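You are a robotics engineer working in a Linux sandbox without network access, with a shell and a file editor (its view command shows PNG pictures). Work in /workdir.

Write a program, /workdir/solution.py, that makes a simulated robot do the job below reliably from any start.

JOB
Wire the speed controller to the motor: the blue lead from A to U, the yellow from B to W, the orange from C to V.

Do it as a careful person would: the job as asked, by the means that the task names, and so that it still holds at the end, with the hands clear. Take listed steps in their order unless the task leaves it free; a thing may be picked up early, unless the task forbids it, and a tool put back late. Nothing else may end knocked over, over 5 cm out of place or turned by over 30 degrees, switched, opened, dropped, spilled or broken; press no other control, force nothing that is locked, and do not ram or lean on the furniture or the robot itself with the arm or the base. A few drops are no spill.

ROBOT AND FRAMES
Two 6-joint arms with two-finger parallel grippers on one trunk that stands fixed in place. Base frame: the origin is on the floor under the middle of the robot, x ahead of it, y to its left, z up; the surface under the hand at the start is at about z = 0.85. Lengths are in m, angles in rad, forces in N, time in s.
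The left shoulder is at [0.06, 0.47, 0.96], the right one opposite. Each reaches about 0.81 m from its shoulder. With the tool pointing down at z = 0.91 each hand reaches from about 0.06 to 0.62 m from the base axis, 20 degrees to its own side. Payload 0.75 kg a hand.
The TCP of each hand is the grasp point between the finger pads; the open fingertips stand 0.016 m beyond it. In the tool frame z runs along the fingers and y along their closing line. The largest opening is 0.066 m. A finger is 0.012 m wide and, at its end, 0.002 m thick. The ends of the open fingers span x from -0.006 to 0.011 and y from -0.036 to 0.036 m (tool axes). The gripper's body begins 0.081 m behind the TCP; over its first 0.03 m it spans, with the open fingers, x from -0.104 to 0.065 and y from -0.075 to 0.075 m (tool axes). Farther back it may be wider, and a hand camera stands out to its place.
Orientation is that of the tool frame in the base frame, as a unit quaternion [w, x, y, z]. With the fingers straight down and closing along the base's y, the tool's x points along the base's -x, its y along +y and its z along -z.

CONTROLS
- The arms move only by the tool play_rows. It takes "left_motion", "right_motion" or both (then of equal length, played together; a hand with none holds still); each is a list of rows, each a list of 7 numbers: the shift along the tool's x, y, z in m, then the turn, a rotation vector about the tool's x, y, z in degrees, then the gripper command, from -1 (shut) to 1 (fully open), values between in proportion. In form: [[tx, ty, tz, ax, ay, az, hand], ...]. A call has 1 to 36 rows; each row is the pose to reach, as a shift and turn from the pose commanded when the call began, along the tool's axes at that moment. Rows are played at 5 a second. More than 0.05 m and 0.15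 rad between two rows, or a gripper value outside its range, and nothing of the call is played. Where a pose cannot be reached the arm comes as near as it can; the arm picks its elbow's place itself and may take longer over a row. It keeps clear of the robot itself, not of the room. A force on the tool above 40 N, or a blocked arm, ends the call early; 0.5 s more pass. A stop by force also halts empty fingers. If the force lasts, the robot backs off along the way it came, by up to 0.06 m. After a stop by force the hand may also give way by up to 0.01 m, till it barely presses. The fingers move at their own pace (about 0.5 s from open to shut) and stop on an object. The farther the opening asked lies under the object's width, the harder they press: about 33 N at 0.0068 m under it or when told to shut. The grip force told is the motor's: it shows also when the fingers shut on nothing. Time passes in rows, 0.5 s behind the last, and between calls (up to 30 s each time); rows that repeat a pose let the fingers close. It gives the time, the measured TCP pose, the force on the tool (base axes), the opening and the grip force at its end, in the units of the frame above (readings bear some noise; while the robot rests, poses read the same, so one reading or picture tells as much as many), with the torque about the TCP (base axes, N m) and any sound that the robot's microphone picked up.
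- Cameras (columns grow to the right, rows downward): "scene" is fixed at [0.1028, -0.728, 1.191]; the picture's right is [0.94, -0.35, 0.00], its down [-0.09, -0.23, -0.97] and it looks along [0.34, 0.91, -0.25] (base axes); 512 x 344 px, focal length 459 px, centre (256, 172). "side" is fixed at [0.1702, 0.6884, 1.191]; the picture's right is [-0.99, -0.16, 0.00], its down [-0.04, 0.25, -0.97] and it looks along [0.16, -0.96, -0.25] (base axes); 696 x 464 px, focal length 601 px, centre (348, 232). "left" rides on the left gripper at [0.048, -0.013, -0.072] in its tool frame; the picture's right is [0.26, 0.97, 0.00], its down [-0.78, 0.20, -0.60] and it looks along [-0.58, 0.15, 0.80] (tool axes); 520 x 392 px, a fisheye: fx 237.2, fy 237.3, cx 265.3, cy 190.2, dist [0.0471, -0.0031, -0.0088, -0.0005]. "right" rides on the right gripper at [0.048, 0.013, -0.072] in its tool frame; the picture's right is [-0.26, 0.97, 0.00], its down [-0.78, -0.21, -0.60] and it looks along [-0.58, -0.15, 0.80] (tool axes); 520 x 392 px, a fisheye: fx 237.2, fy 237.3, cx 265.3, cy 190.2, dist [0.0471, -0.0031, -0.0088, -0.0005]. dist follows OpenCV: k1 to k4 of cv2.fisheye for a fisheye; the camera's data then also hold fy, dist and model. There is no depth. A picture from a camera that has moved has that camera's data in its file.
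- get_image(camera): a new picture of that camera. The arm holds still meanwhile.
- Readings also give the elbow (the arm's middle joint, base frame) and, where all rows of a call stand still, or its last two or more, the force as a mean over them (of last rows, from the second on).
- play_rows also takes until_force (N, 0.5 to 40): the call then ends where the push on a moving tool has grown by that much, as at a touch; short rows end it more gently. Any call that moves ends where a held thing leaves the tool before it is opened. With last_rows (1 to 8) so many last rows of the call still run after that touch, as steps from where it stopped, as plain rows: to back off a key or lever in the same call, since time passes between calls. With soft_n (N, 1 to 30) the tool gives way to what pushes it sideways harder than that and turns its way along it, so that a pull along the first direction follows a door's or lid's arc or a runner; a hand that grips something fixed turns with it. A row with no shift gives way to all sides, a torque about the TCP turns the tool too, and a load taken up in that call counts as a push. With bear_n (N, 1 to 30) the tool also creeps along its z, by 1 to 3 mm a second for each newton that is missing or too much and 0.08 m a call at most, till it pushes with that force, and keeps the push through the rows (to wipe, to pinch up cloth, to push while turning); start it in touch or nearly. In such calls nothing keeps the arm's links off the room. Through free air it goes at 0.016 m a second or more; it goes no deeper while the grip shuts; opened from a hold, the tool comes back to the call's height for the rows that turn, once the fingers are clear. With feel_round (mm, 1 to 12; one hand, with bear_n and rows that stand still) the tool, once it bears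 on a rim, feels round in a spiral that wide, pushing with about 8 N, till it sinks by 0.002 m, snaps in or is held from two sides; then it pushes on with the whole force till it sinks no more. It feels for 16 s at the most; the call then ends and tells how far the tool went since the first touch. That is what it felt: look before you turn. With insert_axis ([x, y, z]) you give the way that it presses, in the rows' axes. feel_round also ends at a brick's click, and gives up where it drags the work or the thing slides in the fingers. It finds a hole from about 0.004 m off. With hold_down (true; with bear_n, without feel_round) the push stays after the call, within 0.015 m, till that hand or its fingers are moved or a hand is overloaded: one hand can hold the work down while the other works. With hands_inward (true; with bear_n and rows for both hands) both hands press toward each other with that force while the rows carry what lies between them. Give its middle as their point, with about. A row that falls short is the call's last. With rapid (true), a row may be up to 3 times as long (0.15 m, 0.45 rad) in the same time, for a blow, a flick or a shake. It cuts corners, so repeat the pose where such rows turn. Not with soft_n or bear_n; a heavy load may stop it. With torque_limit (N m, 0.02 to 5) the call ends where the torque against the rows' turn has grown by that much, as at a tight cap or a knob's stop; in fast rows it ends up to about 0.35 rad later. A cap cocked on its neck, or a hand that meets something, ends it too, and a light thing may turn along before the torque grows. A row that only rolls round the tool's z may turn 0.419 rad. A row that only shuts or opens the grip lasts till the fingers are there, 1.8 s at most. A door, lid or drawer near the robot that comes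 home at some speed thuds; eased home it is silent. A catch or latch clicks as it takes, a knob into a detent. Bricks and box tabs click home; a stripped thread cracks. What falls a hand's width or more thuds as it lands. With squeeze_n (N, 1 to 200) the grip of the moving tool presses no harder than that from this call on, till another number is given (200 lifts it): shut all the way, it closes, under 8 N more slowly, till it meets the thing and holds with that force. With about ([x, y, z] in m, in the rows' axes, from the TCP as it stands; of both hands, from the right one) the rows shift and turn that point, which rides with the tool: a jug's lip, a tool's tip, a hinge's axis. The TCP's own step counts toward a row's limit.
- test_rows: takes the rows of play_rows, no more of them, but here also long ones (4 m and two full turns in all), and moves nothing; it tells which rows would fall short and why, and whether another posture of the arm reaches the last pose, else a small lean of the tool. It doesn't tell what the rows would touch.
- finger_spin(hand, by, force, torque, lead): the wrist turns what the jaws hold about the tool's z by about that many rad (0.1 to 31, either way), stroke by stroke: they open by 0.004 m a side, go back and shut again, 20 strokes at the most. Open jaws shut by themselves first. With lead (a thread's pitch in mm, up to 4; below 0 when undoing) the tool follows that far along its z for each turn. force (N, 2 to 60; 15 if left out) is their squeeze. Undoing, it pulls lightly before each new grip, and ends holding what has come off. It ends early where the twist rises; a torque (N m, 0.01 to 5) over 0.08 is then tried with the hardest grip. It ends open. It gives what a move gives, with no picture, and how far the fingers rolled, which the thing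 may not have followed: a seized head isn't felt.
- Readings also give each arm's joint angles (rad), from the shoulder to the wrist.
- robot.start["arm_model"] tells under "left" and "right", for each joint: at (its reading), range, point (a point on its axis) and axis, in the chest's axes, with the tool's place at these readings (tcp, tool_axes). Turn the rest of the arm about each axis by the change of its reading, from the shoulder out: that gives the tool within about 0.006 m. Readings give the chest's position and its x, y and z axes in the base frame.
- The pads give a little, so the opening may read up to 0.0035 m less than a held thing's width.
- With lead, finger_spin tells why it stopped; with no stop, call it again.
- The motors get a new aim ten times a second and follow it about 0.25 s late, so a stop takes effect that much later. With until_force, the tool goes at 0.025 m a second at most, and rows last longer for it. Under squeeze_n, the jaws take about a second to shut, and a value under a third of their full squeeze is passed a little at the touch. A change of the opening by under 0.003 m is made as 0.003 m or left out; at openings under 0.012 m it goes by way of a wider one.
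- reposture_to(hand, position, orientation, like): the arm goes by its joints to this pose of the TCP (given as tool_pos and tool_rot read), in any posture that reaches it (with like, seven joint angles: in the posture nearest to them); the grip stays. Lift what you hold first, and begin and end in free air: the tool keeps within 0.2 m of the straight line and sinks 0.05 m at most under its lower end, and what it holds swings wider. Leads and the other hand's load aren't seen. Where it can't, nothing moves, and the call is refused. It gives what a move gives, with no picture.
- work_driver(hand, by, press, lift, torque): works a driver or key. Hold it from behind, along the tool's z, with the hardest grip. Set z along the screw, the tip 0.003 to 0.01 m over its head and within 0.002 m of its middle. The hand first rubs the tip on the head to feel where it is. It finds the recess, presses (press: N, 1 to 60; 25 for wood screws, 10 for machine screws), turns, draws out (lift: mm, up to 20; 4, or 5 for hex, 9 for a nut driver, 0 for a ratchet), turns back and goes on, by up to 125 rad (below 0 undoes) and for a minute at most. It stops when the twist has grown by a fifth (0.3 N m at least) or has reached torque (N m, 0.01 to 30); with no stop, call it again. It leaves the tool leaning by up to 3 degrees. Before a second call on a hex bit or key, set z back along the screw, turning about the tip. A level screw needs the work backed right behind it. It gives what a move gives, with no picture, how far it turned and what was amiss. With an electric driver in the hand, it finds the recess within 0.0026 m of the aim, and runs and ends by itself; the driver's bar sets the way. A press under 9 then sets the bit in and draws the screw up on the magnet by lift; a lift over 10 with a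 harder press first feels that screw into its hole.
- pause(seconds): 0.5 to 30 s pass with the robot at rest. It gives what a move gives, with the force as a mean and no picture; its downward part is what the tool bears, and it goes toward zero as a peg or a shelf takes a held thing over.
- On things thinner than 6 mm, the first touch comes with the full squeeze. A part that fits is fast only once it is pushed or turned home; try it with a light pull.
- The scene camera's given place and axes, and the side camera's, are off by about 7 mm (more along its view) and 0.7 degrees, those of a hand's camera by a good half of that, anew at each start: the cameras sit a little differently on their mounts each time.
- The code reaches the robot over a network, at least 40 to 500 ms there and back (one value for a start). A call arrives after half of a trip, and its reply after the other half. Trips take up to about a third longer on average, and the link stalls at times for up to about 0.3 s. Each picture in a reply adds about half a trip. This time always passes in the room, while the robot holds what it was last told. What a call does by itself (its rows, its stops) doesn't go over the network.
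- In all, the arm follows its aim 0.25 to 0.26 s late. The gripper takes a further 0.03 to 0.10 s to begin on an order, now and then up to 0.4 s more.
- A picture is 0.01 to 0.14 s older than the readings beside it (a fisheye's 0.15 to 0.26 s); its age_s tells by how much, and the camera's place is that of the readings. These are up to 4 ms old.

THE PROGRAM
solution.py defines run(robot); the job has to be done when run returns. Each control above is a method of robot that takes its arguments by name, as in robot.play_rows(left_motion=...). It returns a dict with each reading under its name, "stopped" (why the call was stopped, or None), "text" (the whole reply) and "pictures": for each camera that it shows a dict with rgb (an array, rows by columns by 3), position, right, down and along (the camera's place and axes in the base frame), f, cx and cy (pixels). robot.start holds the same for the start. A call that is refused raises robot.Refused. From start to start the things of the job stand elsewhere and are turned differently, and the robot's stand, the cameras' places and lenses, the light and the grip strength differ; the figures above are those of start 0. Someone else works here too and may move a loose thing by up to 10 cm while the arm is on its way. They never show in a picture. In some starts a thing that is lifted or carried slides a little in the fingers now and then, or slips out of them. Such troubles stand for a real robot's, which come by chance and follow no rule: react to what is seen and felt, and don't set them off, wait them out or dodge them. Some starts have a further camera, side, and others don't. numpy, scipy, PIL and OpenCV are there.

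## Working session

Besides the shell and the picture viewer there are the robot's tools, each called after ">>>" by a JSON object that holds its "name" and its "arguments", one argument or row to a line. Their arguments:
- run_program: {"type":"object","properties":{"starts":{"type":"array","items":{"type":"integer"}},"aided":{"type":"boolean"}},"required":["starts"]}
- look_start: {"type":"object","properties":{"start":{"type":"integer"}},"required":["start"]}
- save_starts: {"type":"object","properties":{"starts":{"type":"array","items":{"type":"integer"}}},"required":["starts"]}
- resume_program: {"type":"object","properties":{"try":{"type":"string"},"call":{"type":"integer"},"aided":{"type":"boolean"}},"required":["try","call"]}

Start 0 reads:
time: 0.0
left_tool_pos: [0.2785, 0.0764, 1.0819]
left_tool_rot: [-0.004, 0.001, 1.0, 0.007]
left_force: [-1.1, -1.5, 1.0]
left_ft_torque: [-0.01, 0.02, 0.01]
left_grip_width: 0.066
left_gripper_force: 0.1
left_joint angles: [1.063, 0.354, 0.0, 1.014, 0.002, 1.791, 1.061]
left_elbow: [0.1379, 0.3299, 1.2211]
right_tool_pos: [0.2644, -0.1163, 1.1254]
right_tool_rot: [-0.002, -0.001, 1.0, -0.007]
right_force: [-0.2, 0.4, -0.7]
right_ft_torque: [0.06, 0.01, 0.0]
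right_grip_width: 0.066
right_gripper_force: 0.0
right_joint angles: [1.047, 0.22, 0.0, 1.063, -0.002, 1.873, 1.044]
right_elbow: [0.122, -0.3629, 1.24]
chest position: [-0.0001, -0.0, 0.9601]
chest axes: [[1.0, -0.0002, 0.0], [0.0002, 1.0, 0.0], [0.0, 0.0, 1.0]]
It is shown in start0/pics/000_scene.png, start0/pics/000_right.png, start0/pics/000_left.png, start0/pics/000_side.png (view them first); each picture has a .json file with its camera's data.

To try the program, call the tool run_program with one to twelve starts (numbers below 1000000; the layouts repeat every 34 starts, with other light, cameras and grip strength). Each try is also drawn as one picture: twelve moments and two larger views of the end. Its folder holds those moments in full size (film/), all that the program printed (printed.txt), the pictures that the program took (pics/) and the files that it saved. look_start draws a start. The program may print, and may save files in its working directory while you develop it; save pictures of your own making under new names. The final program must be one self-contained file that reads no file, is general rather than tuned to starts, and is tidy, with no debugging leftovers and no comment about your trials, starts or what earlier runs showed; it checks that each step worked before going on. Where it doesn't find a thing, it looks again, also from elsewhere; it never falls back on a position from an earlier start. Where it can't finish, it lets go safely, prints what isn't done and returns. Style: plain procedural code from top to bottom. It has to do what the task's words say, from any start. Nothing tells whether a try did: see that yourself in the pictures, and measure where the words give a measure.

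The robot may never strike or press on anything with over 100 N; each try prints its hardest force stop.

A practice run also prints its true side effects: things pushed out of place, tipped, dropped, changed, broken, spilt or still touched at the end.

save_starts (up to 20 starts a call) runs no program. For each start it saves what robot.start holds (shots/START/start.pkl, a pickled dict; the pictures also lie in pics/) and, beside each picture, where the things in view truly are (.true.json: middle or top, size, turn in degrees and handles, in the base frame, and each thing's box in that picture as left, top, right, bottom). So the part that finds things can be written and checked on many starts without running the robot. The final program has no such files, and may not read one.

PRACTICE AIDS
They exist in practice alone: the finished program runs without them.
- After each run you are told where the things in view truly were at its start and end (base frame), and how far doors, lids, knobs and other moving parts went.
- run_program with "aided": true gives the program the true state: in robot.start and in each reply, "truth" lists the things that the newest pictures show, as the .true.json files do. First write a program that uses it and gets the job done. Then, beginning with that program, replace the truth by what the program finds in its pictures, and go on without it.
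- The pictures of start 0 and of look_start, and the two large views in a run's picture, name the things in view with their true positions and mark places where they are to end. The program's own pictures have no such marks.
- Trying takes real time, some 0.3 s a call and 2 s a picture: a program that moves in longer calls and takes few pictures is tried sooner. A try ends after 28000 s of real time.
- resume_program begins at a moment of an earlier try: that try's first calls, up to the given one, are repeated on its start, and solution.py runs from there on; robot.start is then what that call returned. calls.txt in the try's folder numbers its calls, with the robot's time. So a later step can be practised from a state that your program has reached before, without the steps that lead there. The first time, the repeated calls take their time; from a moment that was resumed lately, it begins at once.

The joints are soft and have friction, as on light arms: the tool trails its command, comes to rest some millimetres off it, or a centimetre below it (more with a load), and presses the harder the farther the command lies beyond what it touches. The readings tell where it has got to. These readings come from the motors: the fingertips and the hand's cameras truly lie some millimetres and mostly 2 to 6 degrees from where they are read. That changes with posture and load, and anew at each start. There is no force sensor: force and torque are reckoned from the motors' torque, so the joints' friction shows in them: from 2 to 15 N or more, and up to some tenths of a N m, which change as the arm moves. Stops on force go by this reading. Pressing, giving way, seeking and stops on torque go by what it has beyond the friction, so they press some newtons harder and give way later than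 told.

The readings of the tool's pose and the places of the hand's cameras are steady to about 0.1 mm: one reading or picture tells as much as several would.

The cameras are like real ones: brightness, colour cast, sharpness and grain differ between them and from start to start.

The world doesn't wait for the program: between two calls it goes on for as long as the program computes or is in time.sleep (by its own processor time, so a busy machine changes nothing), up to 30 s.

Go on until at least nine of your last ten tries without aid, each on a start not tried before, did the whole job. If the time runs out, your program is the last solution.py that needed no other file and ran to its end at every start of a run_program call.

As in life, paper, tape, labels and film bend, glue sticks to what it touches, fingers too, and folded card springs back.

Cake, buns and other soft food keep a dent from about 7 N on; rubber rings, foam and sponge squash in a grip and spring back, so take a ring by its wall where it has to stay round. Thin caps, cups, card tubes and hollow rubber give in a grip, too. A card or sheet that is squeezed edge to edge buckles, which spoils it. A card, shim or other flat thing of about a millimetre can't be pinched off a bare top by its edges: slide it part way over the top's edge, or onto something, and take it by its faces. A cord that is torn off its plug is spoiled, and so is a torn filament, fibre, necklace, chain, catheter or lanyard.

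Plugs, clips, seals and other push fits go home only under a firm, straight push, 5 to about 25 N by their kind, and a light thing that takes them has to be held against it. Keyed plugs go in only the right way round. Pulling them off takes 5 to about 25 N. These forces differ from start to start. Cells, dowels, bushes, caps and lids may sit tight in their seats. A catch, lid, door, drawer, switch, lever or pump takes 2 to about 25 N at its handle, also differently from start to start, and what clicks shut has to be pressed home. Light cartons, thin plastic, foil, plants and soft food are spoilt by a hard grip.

```bash
cd /workdir; ls -laR . | head -60; cat start0/pics/*.json; nproc; free -g; python3 -V
```

```text
.:
total 16
drwxr-xr-x  4 agent agent 4096 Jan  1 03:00 .
drwxr-xr-x 22 root  root  4096 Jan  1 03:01 ..
drwxr-xr-x  2 agent agent 4096 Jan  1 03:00 pics
drwxr-xr-x  3 agent agent 4096 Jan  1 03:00 start0

./pics:
total 8
drwxr-xr-x 2 agent agent 4096 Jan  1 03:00 .
drwxr-xr-x 4 agent agent 4096 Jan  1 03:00 ..

./start0:
total 12
drwxr-xr-x 3 agent agent 4096 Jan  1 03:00 .
drwxr-xr-x 4 agent agent 4096 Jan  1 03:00 ..
drwxr-xr-x 2 agent agent 4096 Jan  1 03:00 pics

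./start0/pics:
total 1352
drwxr-xr-x 2 agent agent   4096 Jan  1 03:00 .
drwxr-xr-x 3 agent agent   4096 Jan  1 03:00 ..
-rw-r--r-- 1 agent agent    274 Jan  1  1970 000_left.json
-rw-r--r-- 1 agent agent 356410 Jan  1  1970 000_left.png
-rw-r--r-- 1 agent agent    278 Jan  1  1970 000_right.json
-rw-r--r-- 1 agent agent 273752 Jan  1  1970 000_right.png
-rw-r--r-- 1 agent agent    197 Jan  1  1970 000_scene.json
-rw-r--r-- 1 agent agent 267251 Jan  1  1970 000_scene.png
-rw-r--r-- 1 agent agent    196 Jan  1  1970 000_side.json
-rw-r--r-- 1 agent agent 452373 Jan  1  1970 000_side.png
{"position": [0.2308, 0.0625, 1.1529], "right": [-0.2525, 0.9675, 0.0143], "down": [0.7808, 0.195, 0.5935], "along": [0.5714, 0.161, -0.8046], "f": 237.2, "cx": 265.3, "cy": 190.2, "fy": 237.3, "dist": [0.0471, -0.0031, -0.0088, -0.0005], "model": "fisheye", "age_s": 0.157}{"position": [0.2164, -0.1027, 1.1976], "right": [0.255, 0.9668, -0.0155], "down": [0.7783, -0.1957, 0.5966], "along": [0.5738, -0.1642, -0.8024], "f": 237.2, "cx": 265.3, "cy": 190.2, "fy": 237.3, "dist": [0.0471, -0.0031, -0.0088, -0.0005], "model": "fisheye", "age_s": 0.223}{"position": [0.1028, -0.728, 1.191], "right": [0.9369, -0.3495, 0.0], "down": [-0.0861, -0.2307, -0.9692], "along": [0.3388, 0.9081, -0.2463], "f": 459.2, "cx": 256.0, "cy": 172.0, "age_s": 0.025}{"position": [0.1702, 0.6884, 1.191], "right": [-0.9867, -0.1624, 0.0], "down": [-0.0405, 0.2457, -0.9685], "along": [0.1573, -0.9556, -0.249], "f": 600.6, "cx": 348.0, "cy": 232.0, "age_s": 0.05}2
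               total        used        free      shared  buff/cache   available
Mem:               3           0           3           0           0           3
Swap:              0           0           0
Python 3.13.15
```

View /workdir/start0/pics/000_scene.png

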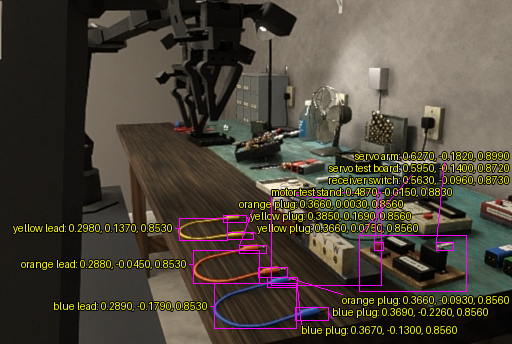

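View /workdir/start0/pics/000_right.png

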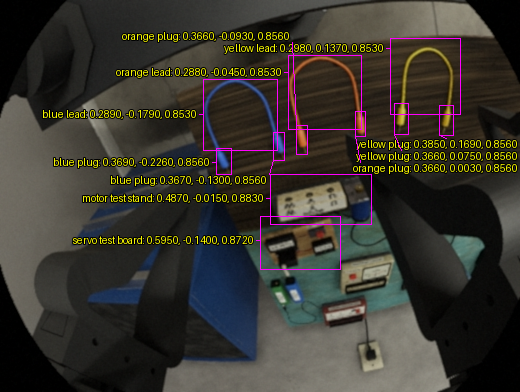

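View /workdir/start0/pics/000_left.png

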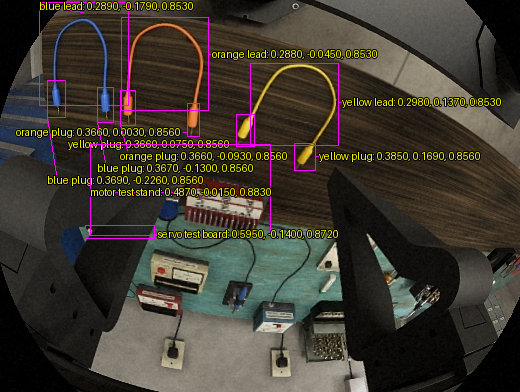

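View /workdir/start0/pics/000_side.png

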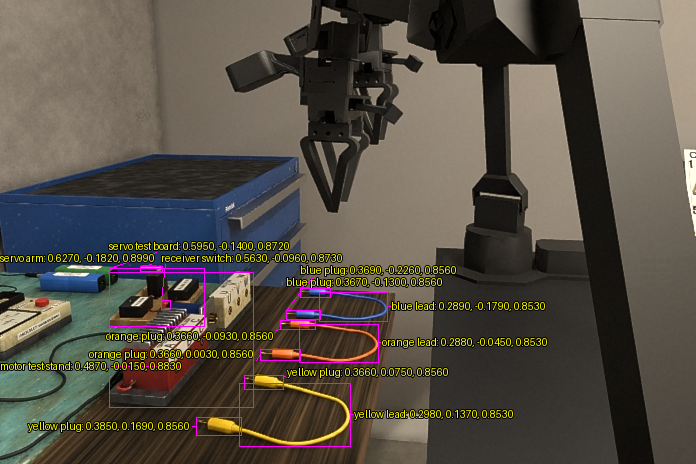

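>>> {"name": "save_starts", "arguments": {
  "starts": [0,1,2,3,4,5,6,7,8,9,10,11,12,13,14,15,16,17,18,19]
}}

```text
shots/0: start.pkl, pics/000_scene.true.json, pics/000_right.true.json, pics/000_left.true.json, pics/000_side.true.json
shots/1: start.pkl, pics/000_scene.true.json, pics/000_right.true.json, pics/000_left.true.json, pics/000_side.true.json
shots/2: start.pkl, pics/000_scene.true.json, pics/000_right.true.json, pics/000_left.true.json, pics/000_side.true.json
shots/3: start.pkl, pics/000_scene.true.json, pics/000_right.true.json, pics/000_left.true.json, pics/000_side.true.json
shots/4: start.pkl, pics/000_scene.true.json, pics/000_right.true.json, pics/000_left.true.json, pics/000_side.true.json
shots/5: start.pkl, pics/000_scene.true.json, pics/000_right.true.json, pics/000_left.true.json, pics/000_side.true.json
shots/6: start.pkl, pics/000_scene.true.json, pics/000_right.true.json, pics/000_left.true.json, pics/000_side.true.json
shots/7: start.pkl, pics/000_scene.true.json, pics/000_right.true.json, pics/000_left.true.json, pics/000_side.true.json
shots/8: start.pkl, pics/000_scene.true.json, pics/000_right.true.json, pics/000_left.true.json, pics/000_side.true.json
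shots/9: start.pkl, pics/000_scene.true.json, pics/000_right.true.json, pics/000_left.true.json, pics/000_side.true.json
shots/10: start.pkl, pics/000_scene.true.json, pics/000_right.true.json, pics/000_left.true.json, pics/000_side.true.json
shots/11: start.pkl, pics/000_scene.true.json, pics/000_right.true.json, pics/000_left.true.json, pics/000_side.true.json
shots/12: start.pkl, pics/000_scene.true.json, pics/000_right.true.json, pics/000_left.true.json, pics/000_side.true.json
shots/13: start.pkl, pics/000_scene.true.json, pics/000_right.true.json, pics/000_left.true.json, pics/000_side.true.json
shots/14: start.pkl, pics/000_scene.true.json, pics/000_right.true.json, pics/000_left.true.json, pics/000_side.true.json
shots/15: start.pkl, pics/000_scene.true.json, pics/000_right.true.json, pics/000_left.true.json, pics/000_side.true.json
shots/16: start.pkl, pics/000_scene.true.json, pics/000_right.true.json, pics/000_left.true.json, pics/000_side.true.json
shots/17: start.pkl, pics/000_scene.true.json, pics/000_right.true.json, pics/000_left.true.json, pics/000_side.true.json
shots/18: start.pkl, pics/000_scene.true.json, pics/000_right.true.json, pics/000_left.true.json, pics/000_side.true.json
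shots/19: start.pkl, pics/000_scene.true.json, pics/000_right.true.json, pics/000_left.true.json, pics/000_side.true.json
```

```bash
cd /workdir; ls shots/0 shots/0/pics; cat shots/0/pics/000_scene.true.json; echo; python3 -c "
import pickle
d=pickle.load(open('shots/0/start.pkl','rb'))
for k,v in d.items():
    if k=='pictures':
        for c,p in v.items(): print(c,{a:(b if a!='rgb' else b.shape) for a,b in p.items()})
    else: print(k,':',v)
"; pip list 2>/dev/null
```

```text
shots/0:
pics
start.pkl

shots/0/pics:
000_left.json
000_left.png
000_left.true.json
000_right.json
000_right.png
000_right.true.json
000_scene.json
000_scene.png
000_scene.true.json
000_side.json
000_side.png
000_side.true.json
{"time_s": 0.0, "things": [{"name": "yellow lead", "centre": [0.298, 0.137, 0.853], "corners": [[0.362, 0.174, 0.856], [0.286, 0.177, 0.852], [0.267, 0.107, 0.852], [0.343, 0.079, 0.856]], "top_z": 0.856, "box": [179, 218, 227, 240]}, {"name": "yellow plug", "centre": [0.385, 0.169, 0.856], "size": [0.012, 0.012, 0.049], "yaw": -101.0, "tilt": 90, "foot_top_z": [0.85, 0.862], "box": [223, 215, 246, 222]}, {"name": "yellow plug", "centre": [0.366, 0.075, 0.856], "size": [0.012, 0.012, 0.049], "yaw": -101.0, "tilt": 90, "foot_top_z": [0.85, 0.862], "box": [227, 232, 253, 239]}, {"name": "orange lead", "centre": [0.288, -0.045, 0.853], "corners": [[0.343, -0.093, 0.856], [0.343, 0.003, 0.856], [0.268, -0.009, 0.852], [0.263, -0.081, 0.852]], "top_z": 0.856, "box": [193, 250, 259, 283]}, {"name": "orange plug", "centre": [0.366, 0.003, 0.856], "size": [0.012, 0.012, 0.049], "yaw": -90.0, "tilt": 90, "foot_top_z": [0.85, 0.862], "box": [239, 245, 266, 253]}, {"name": "orange plug", "centre": [0.366, -0.093, 0.856], "size": [0.012, 0.012, 0.049], "yaw": -90.0, "tilt": 90,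 "foot_top_z": [0.85, 0.862], "box": [258, 267, 287, 277]}, {"name": "blue lead", "centre": [0.289, -0.179, 0.853], "corners": [[0.345, -0.226, 0.856], [0.344, -0.13, 0.856], [0.258, -0.151, 0.852], [0.263, -0.212, 0.852]], "top_z": 0.856, "box": [214, 283, 296, 328]}, {"name": "blue plug", "centre": [0.367, -0.13, 0.856], "size": [0.012, 0.012, 0.049], "yaw": -89.0, "tilt": 90, "foot_top_z": [0.85, 0.862], "box": [267, 277, 297, 287]}, {"name": "blue plug", "centre": [0.369, -0.226, 0.856], "size": [0.012, 0.012, 0.049], "yaw": -89.0, "tilt": 90, "foot_top_z": [0.85, 0.862], "box": [295, 307, 328, 320]}, {"name": "motor test stand", "centre": [0.487, -0.015, 0.883], "size": [0.31, 0.066, 0.067], "yaw": -90.0, "tilt": 0, "foot_top_z": [0.85, 0.917], "box": [271, 192, 381, 285]}, {"name": "receiver switch", "centre": [0.563, -0.096, 0.873], "handles": [[0.563, -0.096, 0.873]], "moves": "slides", "axis": [0.1, -0.99, 0.0], "now": 0.0, "shut_open": [0.0, 0.01], "box": [374, 242, 383, 250]}, {"name": "servo test board", "centre": [0.595, -0.14, 0.872], "size": [0.15, 0.095, 0.045], "yaw": -84.0, "tilt": 0, "foot_top_z": [0.85, 0.895], "box": [359, 235, 466, 291]}, {"name": "servo arm", "centre": [0.627, -0.182, 0.899], "moves": "turns", "axis": [0.0, 0.0, 1.0], "pivot": [0.615, -0.183, 0.898], "now": -0.0, "shut_open": [-50.0, 50.0], "box": [436, 242, 453, 250]}]}
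stopped : None
text : time: 0.0
left_tool_pos: [0.2785, 0.0764, 1.0819]
left_tool_rot: [-0.004, 0.001, 1.0, 0.007]
left_force: [-1.1, -1.5, 1.0]
left_ft_torque: [-0.01, 0.02, 0.01]
left_grip_width: 0.066
left_gripper_force: 0.1
left_joint angles: [1.063, 0.354, 0.0, 1.014, 0.002, 1.791, 1.061]
left_elbow: [0.1379, 0.3299, 1.2211]
right_tool_pos: [0.2644, -0.1163, 1.1254]
right_tool_rot: [-0.002, -0.001, 1.0, -0.007]
right_force: [-0.2, 0.4, -0.7]
right_ft_torque: [0.06, 0.01, 0.0]
right_grip_width: 0.066
right_gripper_force: 0.0
right_joint angles: [1.047, 0.22, 0.0, 1.063, -0.002, 1.873, 1.044]
right_elbow: [0.122, -0.3629, 1.24]
chest position: [-0.0001, -0.0, 0.9601]
chest axes: [[1.0, -0.0002, 0.0], [0.0002, 1.0, 0.0], [0.0, 0.0, 1.0]]
time : 0.0
left_tool_pos : [0.2785, 0.0764, 1.0819]
left_tool_rot : [-0.004, 0.001, 1.0, 0.007]
left_force : [-1.1, -1.5, 1.0]
left_ft_torque : [-0.01, 0.02, 0.01]
left_grip_width : 0.066
left_gripper_force : 0.1
left_joint angles : [1.063, 0.354, 0.0, 1.014, 0.002, 1.791, 1.061]
left_elbow : [0.1379, 0.3299, 1.2211]
right_tool_pos : [0.2644, -0.1163, 1.1254]
right_tool_rot : [-0.002, -0.001, 1.0, -0.007]
right_force : [-0.2, 0.4, -0.7]
right_ft_torque : [0.06, 0.01, 0.0]
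right_grip_width : 0.066
right_gripper_force : 0.0
right_joint angles : [1.047, 0.22, 0.0, 1.063, -0.002, 1.873, 1.044]
right_elbow : [0.122, -0.3629, 1.24]
chest position : [-0.0001, -0.0, 0.9601]
chest axes : [[1.0, -0.0002, 0.0], [0.0002, 1.0, 0.0], [0.0, 0.0, 1.0]]
scene {'position': array([ 0.1028, -0.728 ,  1.191 ]), 'right': array([ 0.9369, -0.3495,  0.    ]), 'down': array([-0.0861, -0.2307, -0.9692]), 'along': array([ 0.3388,  0.9081, -0.2463]), 'f': 459.2, 'cx': 256.0, 'cy': 172.0, 'age_s': 0.025, 'rgb': (344, 512, 3)}
right {'position': array([ 0.2164, -0.1027,  1.1976]), 'right': array([ 0.255 ,  0.9668, -0.0155]), 'down': array([ 0.7783, -0.1957,  0.5966]), 'along': array([ 0.5738, -0.1642, -0.8024]), 'f': 237.2, 'cx': 265.3, 'cy': 190.2, 'fy': 237.3, 'dist': array([ 0.0471, -0.0031, -0.0088, -0.0005]), 'model': 'fisheye', 'age_s': 0.223, 'rgb': (392, 520, 3)}
left {'position': array([0.2308, 0.0625, 1.1529]), 'right': array([-0.2525,  0.9675,  0.0143]), 'down': array([0.7808, 0.195 , 0.5935]), 'along': array([ 0.5714,  0.161 , -0.8046]), 'f': 237.2, 'cx': 265.3, 'cy': 190.2, 'fy': 237.3, 'dist': array([ 0.0471, -0.0031, -0.0088, -0.0005]), 'model': 'fisheye', 'age_s': 0.157, 'rgb': (392, 520, 3)}
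side {'position': array([0.1702, 0.6884, 1.191 ]), 'right': array([-0.9867, -0.1624,  0.    ]), 'down': array([-0.0405,  0.2457, -0.9685]), 'along': array([ 0.1573, -0.9556, -0.249 ]), 'f': 600.6, 'cx': 348.0, 'cy': 232.0, 'age_s': 0.05, 'rgb': (464, 696, 3)}
arm_model : {'left': {'at': [1.06343, 0.35378, 0.0, 1.01369, 0.00087, 1.79141, 1.06046], 'range': [[-3.05433, 3.05433], [-1.81514, 1.22173], [0.0, 0.0], [0.03491, 3.10669], [-3.05433, 3.05433], [-1.8326, 2.19911], [-3.05433, 3.05433]], 'point': [[0.06, 0.47, -0.0481], [0.06, 0.47, 0.0], [0.06, 0.47, 0.0], [0.1376, 0.3303, 0.2608], [0.2328, 0.1591, 0.3012], [0.2804, 0.0735, 0.3214], [0.2794, 0.0751, 0.2167]], 'axis': [[0.0, 0.0, -1.0], [0.874, 0.4859, 0.0], [0.0, 0.0, 0.0], [0.874, 0.4859, 0.0], [-0.4758, 0.856, -0.202], [0.8741, 0.4857, -0.0009], [0.0091, -0.0146, 0.9999]], 'slides': [False, False, False, False, False, False, False], 'tcp': [0.2786, 0.0765, 0.1217], 'tool_axes': [[-1.0, 0.0023, 0.0084], [0.0024, 0.9999, 0.0146], [-0.0083, 0.0146, -0.9999]]}, 'right': {'at': [1.0479, 0.22009, 0.0, 1.06238, -0.00175, 1.87344, 1.04406], 'range': [[-3.05433, 3.05433], [-1.81514, 1.22173], [0.0, 0.0], [0.03491, 3.10669], [-3.05433, 3.05433], [-1.8326, 2.19911], [-3.05433, 3.05433]], 'point': [[0.06, -0.47, -0.048], [0.06, -0.47, 0.0], [0.06, -0.47, 0.0], [0.1217, -0.3629, 0.2798], [0.2175, -0.1968, 0.3366], [0.2653, -0.1137, 0.3651], [0.2648, -0.1151, 0.2604]], 'axis': [[0.0, 0.0, 1.0], [-0.8664, 0.4994, 0.0], [0.0, 0.0, 0.0], [-0.8664, 0.4994, 0.0], [0.4787, 0.8306, 0.2844], [-0.8661, 0.4998, -0.0017], [-0.0056, -0.0132, -0.9999]], 'slides': [False, False, False, False, False, False, False], 'tcp': [0.2643, -0.1164, 0.1654], 'tool_axes': [[-1.0, -0.0025, 0.0049], [-0.0026, 0.9999, -0.0132], [-0.0048, -0.0132, -0.9999]]}}
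```

>>> {"name": "save_starts", "arguments": {
  "starts": [20,21,22,23,24,25,26,27,28,29,30,31,32,33]
}}

```text
shots/20: start.pkl, pics/000_scene.true.json, pics/000_right.true.json, pics/000_left.true.json, pics/000_side.true.json
shots/21: start.pkl, pics/000_scene.true.json, pics/000_right.true.json, pics/000_left.true.json, pics/000_side.true.json
shots/22: start.pkl, pics/000_scene.true.json, pics/000_right.true.json, pics/000_left.true.json, pics/000_side.true.json
shots/23: start.pkl, pics/000_scene.true.json, pics/000_right.true.json, pics/000_left.true.json, pics/000_side.true.json
shots/24: start.pkl, pics/000_scene.true.json, pics/000_right.true.json, pics/000_left.true.json, pics/000_side.true.json
shots/25: start.pkl, pics/000_scene.true.json, pics/000_right.true.json, pics/000_left.true.json, pics/000_side.true.json
shots/26: start.pkl, pics/000_scene.true.json, pics/000_right.true.json, pics/000_left.true.json, pics/000_side.true.json
shots/27: start.pkl, pics/000_scene.true.json, pics/000_right.true.json, pics/000_left.true.json, pics/000_side.true.json
shots/28: start.pkl, pics/000_scene.true.json, pics/000_right.true.json, pics/000_left.true.json, pics/000_side.true.json
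shots/29: start.pkl, pics/000_scene.true.json, pics/000_right.true.json, pics/000_left.true.json, pics/000_side.true.json
shots/30: start.pkl, pics/000_scene.true.json, pics/000_right.true.json, pics/000_left.true.json, pics/000_side.true.json
shots/31: start.pkl, pics/000_scene.true.json, pics/000_right.true.json, pics/000_left.true.json, pics/000_side.true.json
shots/32: start.pkl, pics/000_scene.true.json, pics/000_right.true.json, pics/000_left.true.json, pics/000_side.true.json
shots/33: start.pkl, pics/000_scene.true.json, pics/000_right.true.json, pics/000_left.true.json, pics/000_side.true.json
```

```bash
cd /workdir; python3 -c "
import numpy, scipy, cv2, PIL; print(numpy.__version__, scipy.__version__, cv2.__version__, PIL.__version__)"
cat > summ.py <<'E'
import json,glob,pickle,numpy as np
for s in range(34):
    T={}
    for f in glob.glob(f'shots/{s}/pics/*.true.json'):
        for t in json.load(open(f))['things']:
            T[(t['name'],tuple(t['centre']))]=t
    d=pickle.load(open(f'shots/{s}/start.pkl','rb'))
    print(s,list(d['pictures']),d['left_tool_pos'],d['right_tool_pos'],d['chest position'])
    for k,t in sorted(T.items()):
        if 'lead' in k[0]: continue
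        print('    ',k[0],t['centre'],t.get('size'),t.get('yaw'))
E
python3 summ.py | head -150
```

```text
2.3.5 1.16.1 4.12.0 12.3.0
0 ['scene', 'right', 'left', 'side'] [0.2785, 0.0764, 1.0819] [0.2644, -0.1163, 1.1254] [-0.0001, -0.0, 0.9601]
     blue plug [0.367, -0.13, 0.856] [0.012, 0.012, 0.049] -89.0
     blue plug [0.369, -0.226, 0.856] [0.012, 0.012, 0.049] -89.0
     motor test stand [0.487, -0.015, 0.883] [0.31, 0.066, 0.067] -90.0
     orange plug [0.366, -0.093, 0.856] [0.012, 0.012, 0.049] -90.0
     orange plug [0.366, 0.003, 0.856] [0.012, 0.012, 0.049] -90.0
     receiver switch [0.563, -0.096, 0.873] None None
     servo arm [0.627, -0.182, 0.899] None None
     servo test board [0.595, -0.14, 0.872] [0.15, 0.095, 0.045] -84.0
     yellow plug [0.366, 0.075, 0.856] [0.012, 0.012, 0.049] -101.0
     yellow plug [0.385, 0.169, 0.856] [0.012, 0.012, 0.049] -101.0
1 ['scene', 'right', 'left', 'side'] [0.3692, 0.2547, 1.083] [0.2812, -0.0636, 1.0812] [0.0001, 0.0001, 0.96]
     blue plug [0.335, -0.012, 0.856] [0.012, 0.012, 0.049] -82.0
     blue plug [0.349, -0.107, 0.856] [0.012, 0.012, 0.049] -82.0
     motor test stand [0.487, 0.085, 0.883] [0.31, 0.066, 0.067] -90.0
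     new battery plug [0.626, 0.498, 0.856] [0.015, 0.008, 0.028] -90.0
     new charge port [0.637, 0.437, 0.86] [0.013, 0.014, 0.016] -87.0
     orange plug [0.347, 0.142, 0.856] [0.012, 0.012, 0.049] -68.0
     orange plug [0.383, 0.053, 0.856] [0.012, 0.012, 0.049] -68.0
     receiver switch [0.563, 0.004, 0.873] None None
     servo arm [0.627, -0.082, 0.899] None None
     servo test board [0.595, -0.04, 0.872] [0.15, 0.095, 0.045] -84.0
     spares tray [0.59, 0.465, 0.857] [0.11, 0.13, 0.014] -87.0
     yellow plug [0.373, 0.208, 0.856] [0.012, 0.012, 0.049] -126.0
     yellow plug [0.429, 0.286, 0.856] [0.012, 0.012, 0.049] -126.0
2 ['scene', 'right', 'left', 'side'] [0.3015, 0.185, 1.0824] [0.275, -0.0863, 1.0817] [-0.0, 0.0001, 0.96]
     blue plug [0.439, -0.004, 0.856] [0.012, 0.012, 0.049] -87.0
     blue plug [0.444, -0.1, 0.856] [0.012, 0.012, 0.049] -87.0
     motor test stand [0.529, 0.078, 0.883] [0.31, 0.066, 0.067] -92.0
     orange plug [0.407, 0.142, 0.856] [0.012, 0.012, 0.049] -85.0
     orange plug [0.416, 0.047, 0.856] [0.012, 0.012, 0.049] -85.0
     receiver switch [0.613, 0.004, 0.873] None None
     servo arm [0.677, -0.082, 0.899] None None
     servo test board [0.645, -0.04, 0.872] [0.15, 0.095, 0.045] -84.0
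     yellow plug [0.408, 0.281, 0.856] [0.012, 0.012, 0.049] -73.0
     yellow plug [0.437, 0.189, 0.856] [0.012, 0.012, 0.049] -73.0
3 ['scene', 'right', 'left', 'side'] [0.2728, 0.0953, 1.106] [0.2624, -0.1205, 1.1212] [0.0001, 0.0001, 0.9601]
     blue plug [0.396, -0.208, 0.856] [0.012, 0.012, 0.049] -93.0
     blue plug [0.401, -0.112, 0.856] [0.012, 0.012, 0.049] -93.0
     motor test stand [0.478, 0.019, 0.883] [0.31, 0.066, 0.067] -89.0
     orange plug [0.329, 0.02, 0.856] [0.012, 0.012, 0.049] -58.0
     orange plug [0.38, -0.062, 0.856] [0.012, 0.012, 0.049] -58.0
     receiver switch [0.563, -0.096, 0.873] None None
     servo arm [0.627, -0.182, 0.899] None None
     servo test board [0.595, -0.14, 0.872] [0.15, 0.095, 0.045] -84.0
     yellow plug [0.364, 0.2, 0.856] [0.012, 0.012, 0.049] -77.0
     yellow plug [0.386, 0.106, 0.856] [0.012, 0.012, 0.049] -77.0
4 ['scene', 'right', 'left', 'side'] [0.2695, 0.1053, 1.0818] [0.3076, -0.1741, 1.0823] [-0.0, -0.0001, 0.9599]
     blue plug [0.38, -0.209, 0.856] [0.012, 0.012, 0.049] -99.0
     blue plug [0.396, -0.114, 0.856] [0.012, 0.012, 0.049] -99.0
     motor test stand [0.528, -0.034, 0.883] [0.31, 0.066, 0.067] -89.0
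     orange plug [0.419, -0.081, 0.856] [0.012, 0.012, 0.049] -94.0
     orange plug [0.426, 0.015, 0.856] [0.012, 0.012, 0.049] -94.0
     receiver switch [0.613, -0.096, 0.873] None None
     servo arm [0.677, -0.182, 0.899] None None
     servo test board [0.645, -0.14, 0.872] [0.15, 0.095, 0.045] -84.0
     yellow plug [0.379, 0.163, 0.856] [0.012, 0.012, 0.049] -83.0
     yellow plug [0.391, 0.068, 0.856] [0.012, 0.012, 0.049] -83.0
5 ['scene', 'right', 'left', 'side'] [0.3246, 0.2641, 1.1201] [0.2785, -0.0764, 1.1089] [0.0, 0.0001, 0.9602]
     blue plug [0.363, -0.022, 0.856] [0.012, 0.012, 0.049] -89.0
     blue plug [0.365, -0.118, 0.856] [0.012, 0.012, 0.049] -89.0
     cover screw [0.599, 0.438, 0.854] [0.007, 0.006, 0.034] 3.0
     cover screw [0.611, 0.438, 0.854] [0.007, 0.006, 0.034] 3.0
     cover screw [0.623, 0.439, 0.854] [0.007, 0.006, 0.034] 3.0
     motor test stand [0.533, 0.055, 0.883] [0.31, 0.066, 0.067] -93.0
     orange plug [0.404, 0.118, 0.856] [0.012, 0.012, 0.049] -71.0
     orange plug [0.435, 0.027, 0.856] [0.012, 0.012, 0.049] -71.0
     receiver switch [0.613, 0.004, 0.873] None None
     servo arm [0.677, -0.082, 0.899] None None
     servo test board [0.645, -0.04, 0.872] [0.15, 0.095, 0.045] -84.0
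     yellow plug [0.519, 0.342, 0.856] [0.012, 0.012, 0.049] -65.0
     yellow plug [0.559, 0.255, 0.856] [0.012, 0.012, 0.049] -65.0
6 ['scene', 'right', 'left', 'side'] [0.2871, 0.0335, 1.0807] [0.3453, -0.2355, 1.0824] [0.0001, -0.0, 0.96]
     blue plug [0.345, -0.185, 0.856] [0.012, 0.012, 0.049] -89.0
     blue plug [0.347, -0.281, 0.856] [0.012, 0.012, 0.049] -89.0
     cover screw [0.487, 0.287, 0.854] [0.007, 0.006, 0.034] 3.0
     cover screw [0.499, 0.288, 0.854] [0.007, 0.006, 0.034] 3.0
     motor test stand [0.432, -0.072, 0.883] [0.31, 0.066, 0.067] -88.0
     orange plug [0.319, -0.111, 0.856] [0.012, 0.012, 0.049] -90.0
     orange plug [0.319, -0.015, 0.856] [0.012, 0.012, 0.049] -90.0
     receiver switch [0.513, -0.146, 0.873] None None
     servo arm [0.577, -0.232, 0.899] None None
     servo test board [0.545, -0.19, 0.872] [0.15, 0.095, 0.045] -84.0
     tester button [0.667, -0.087, 0.89] None None
     yellow plug [0.303, 0.051, 0.856] [0.012, 0.012, 0.049] -93.0
     yellow plug [0.308, 0.147, 0.856] [0.012, 0.012, 0.049] -93.0
7 ['scene', 'right', 'left', 'side'] [0.3488, 0.2299, 1.0825] [0.2816, -0.0628, 1.0813] [-0.0002, -0.0001, 0.96]
     blue plug [0.343, -0.167, 0.856] [0.012, 0.012, 0.049] -92.0
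     blue plug [0.347, -0.071, 0.856] [0.012, 0.012, 0.049] -92.0
     cover screw [0.499, 0.388, 0.854] [0.007, 0.006, 0.034] 3.0
     cover screw [0.511, 0.388, 0.854] [0.007, 0.006, 0.034] 3.0
     motor test stand [0.437, 0.035, 0.883] [0.31, 0.066, 0.067] -90.0
     orange plug [0.319, -0.035, 0.856] [0.012, 0.012, 0.049] -90.0
     orange plug [0.319, 0.061, 0.856] [0.012, 0.012, 0.049] -90.0
     receiver switch [0.513, -0.046, 0.873] None None
     servo arm [0.577, -0.132, 0.899] None None
     servo test board [0.545, -0.09, 0.872] [0.15, 0.095, 0.045] -84.0
     spares tray [0.54, 0.415, 0.857] [0.11, 0.13, 0.014] -87.0
     yellow plug [0.289, 0.149, 0.856] [0.012, 0.012, 0.049] -127.0
     yellow plug [0.346, 0.226, 0.856] [0.012, 0.012, 0.049] -127.0
8 ['scene', 'right', 'left', 'side'] [0.3044, 0.1795, 1.1143] [0.2735, -0.0923, 1.0817] [-0.0, 0.0001, 0.96]
     blue plug [0.358, -0.162, 0.856] [0.012, 0.012, 0.049] -109.0
     blue plug [0.389, -0.071, 0.856] [0.012, 0.012, 0.049] -109.0
     cover screw [0.549, 0.388, 0.854] [0.007, 0.006, 0.034] 3.0
     cover screw [0.561, 0.388, 0.854] [0.007, 0.006, 0.034] 3.0
     cover screw [0.573, 0.389, 0.854] [0.007, 0.006, 0.034] 3.0
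     motor test stand [0.477, 0.008, 0.883] [0.31, 0.066, 0.067] -91.0
     orange plug [0.38, 0.174, 0.856] [0.012, 0.012, 0.049] -84.0
     orange plug [0.39, 0.078, 0.856] [0.012, 0.012, 0.049] -84.0
     receiver switch [0.563, -0.046, 0.873] None None
     servo arm [0.627, -0.132, 0.899] None None
     servo test board [0.595, -0.09, 0.872] [0.15, 0.095, 0.045] -84.0
     yellow plug [0.459, 0.216, 0.856] [0.012, 0.012, 0.049] -99.0
     yellow plug [0.475, 0.31, 0.856] [0.012, 0.012, 0.049] -99.0
9 ['scene', 'right', 'left', 'side'] [0.2631, 0.1196, 1.0821] [0.2692, -0.1039, 1.1187] [-0.0001, 0.0, 0.96]
     blue plug [0.379, -0.055, 0.856] [0.012, 0.012, 0.049] -83.0
     blue plug [0.391, -0.151, 0.856] [0.012, 0.012, 0.049] -83.0
     cover screw [0.537, 0.387, 0.854] [0.007, 0.006, 0.034] 3.0
     motor test stand [0.478, 0.034, 0.883] [0.31, 0.066, 0.067] -89.0
     orange plug [0.369, -0.01, 0.856] [0.012, 0.012, 0.049] -106.0
     orange plug [0.395, 0.082, 0.856] [0.012, 0.012, 0.049] -106.0
     receiver switch [0.563, -0.046, 0.873] None None
     servo test board [0.595, -0.09, 0.872] [0.15, 0.095, 0.045] -84.0
     yellow plug [0.36, 0.145, 0.856] [0.012, 0.012, 0.049] -111.0
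     yellow plug [0.394, 0.235, 0.856] [0.012, 0.012, 0.049] -111.0
10 ['scene', 'right', 'left', 'side'] [0.2624, 0.1216, 1.0821] [0.265, -0.1149, 1.122] [0.0, 0.0001, 0.9601]
     blue plug [0.341, -0.233, 0.856] [0.012, 0.012, 0.049] -96.0
     blue plug [0.351, -0.137, 0.856] [0.012, 0.012, 0.049] -96.0
     cover screw [0.487, 0.337, 0.854] [0.007, 0.006, 0.034] 3.0
     cover screw [0.499, 0.338, 0.854] [0.007, 0.006, 0.034] 3.0
     cover screw [0.511, 0.338, 0.854] [0.007, 0.006, 0.034] 3.0
     motor test stand [0.437, -0.015, 0.883] [0.31, 0.066, 0.067] -90.0
     orange plug [0.32, 0.071, 0.856] [0.012, 0.012, 0.049] -71.0
     orange plug [0.352, -0.02, 0.856] [0.012, 0.012, 0.049] -71.0
     receiver switch [0.513, -0.096, 0.873] None None
     servo arm [0.577, -0.182, 0.899] None None
     servo test board [0.545, -0.14, 0.872] [0.15, 0.095, 0.045] -84.0
     yellow plug [0.322, 0.121, 0.856] [0.012, 0.012, 0.049] -110.0
     yellow plug [0.355, 0.211, 0.856] [0.012, 0.012, 0.049] -110.0
11 ['scene', 'right', 'left', 'side'] [0.3127, 0.1642, 1.0828] [0.2664, -0.1136, 1.0822] [0.0001, -0.0, 0.96]
     blue plug [0.272, -0.077, 0.856] [0.012, 0.012, 0.049] -85.0
     blue plug [0.279, -0.173, 0.856] [0.012, 0.012, 0.049] -85.0
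     cover screw [0.488, 0.387, 0.854] [0.007, 0.006, 0.034] 3.0
     cover screw [0.499, 0.388, 0.854] [0.007, 0.006, 0.034] 3.0
     cover screw [0.511, 0.388, 0.854] [0.007, 0.006, 0.034] 3.0
     motor test stand [0.432, 0.008, 0.883] [0.31, 0.066, 0.067] -92.0
     orange plug [0.315, -0.034, 0.856] [0.012, 0.012, 0.049] -110.0
     orange plug [0.348, 0.056, 0.856] [0.012, 0.012, 0.049] -110.0
     receiver switch [0.513, -0.046, 0.873] None None
     servo arm [0.577, -0.132, 0.899] None NoneTraceback (most recent call last):
  File "/workdir/summ.py", line 11, in <module>
    print('    ',k[0],t['centre'],t.get('size'),t.get('yaw'))
    ~~~~~^^^^^^^^^^^^^^^^^^^^^^^^^^^^^^^^^^^^^^^^^^^^^^^^^^^^
BrokenPipeError: [Errno 32] Broken pipe
```

```bash
cd /workdir; mkdir -p v; cat > mont.py <<'E'
import sys,cv2,numpy as np
def mont(files,out,cols=3,scale=1.0,crop=None):
    ims=[]
    for f in files:
        im=cv2.imread(f) if isinstance(f,str) else f
        if crop: im=im[crop[1]:crop[3],crop[0]:crop[2]]
        im=cv2.resize(im,None,fx=scale,fy=scale,interpolation=cv2.INTER_CUBIC)
        ims.append(im)
    h=max(i.shape[0] for i in ims);w=max(i.shape[1] for i in ims)
    rows=(len(ims)+cols-1)//cols
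    M=np.zeros((rows*h,cols*w,3),np.uint8)
    for k,i in enumerate(ims):
        M[k//cols*h:k//cols*h+i.shape[0],k%cols*w:k%cols*w+i.shape[1]]=i
    cv2.imwrite(out,M)
if __name__=='__main__':
    mont(sys.argv[4:],sys.argv[1],int(sys.argv[2]),float(sys.argv[3]))
E
python3 mont.py v/a.png 2 1.5 shots/0/pics/000_{scene,side,left,right}.png
```

```text
(no output)
```

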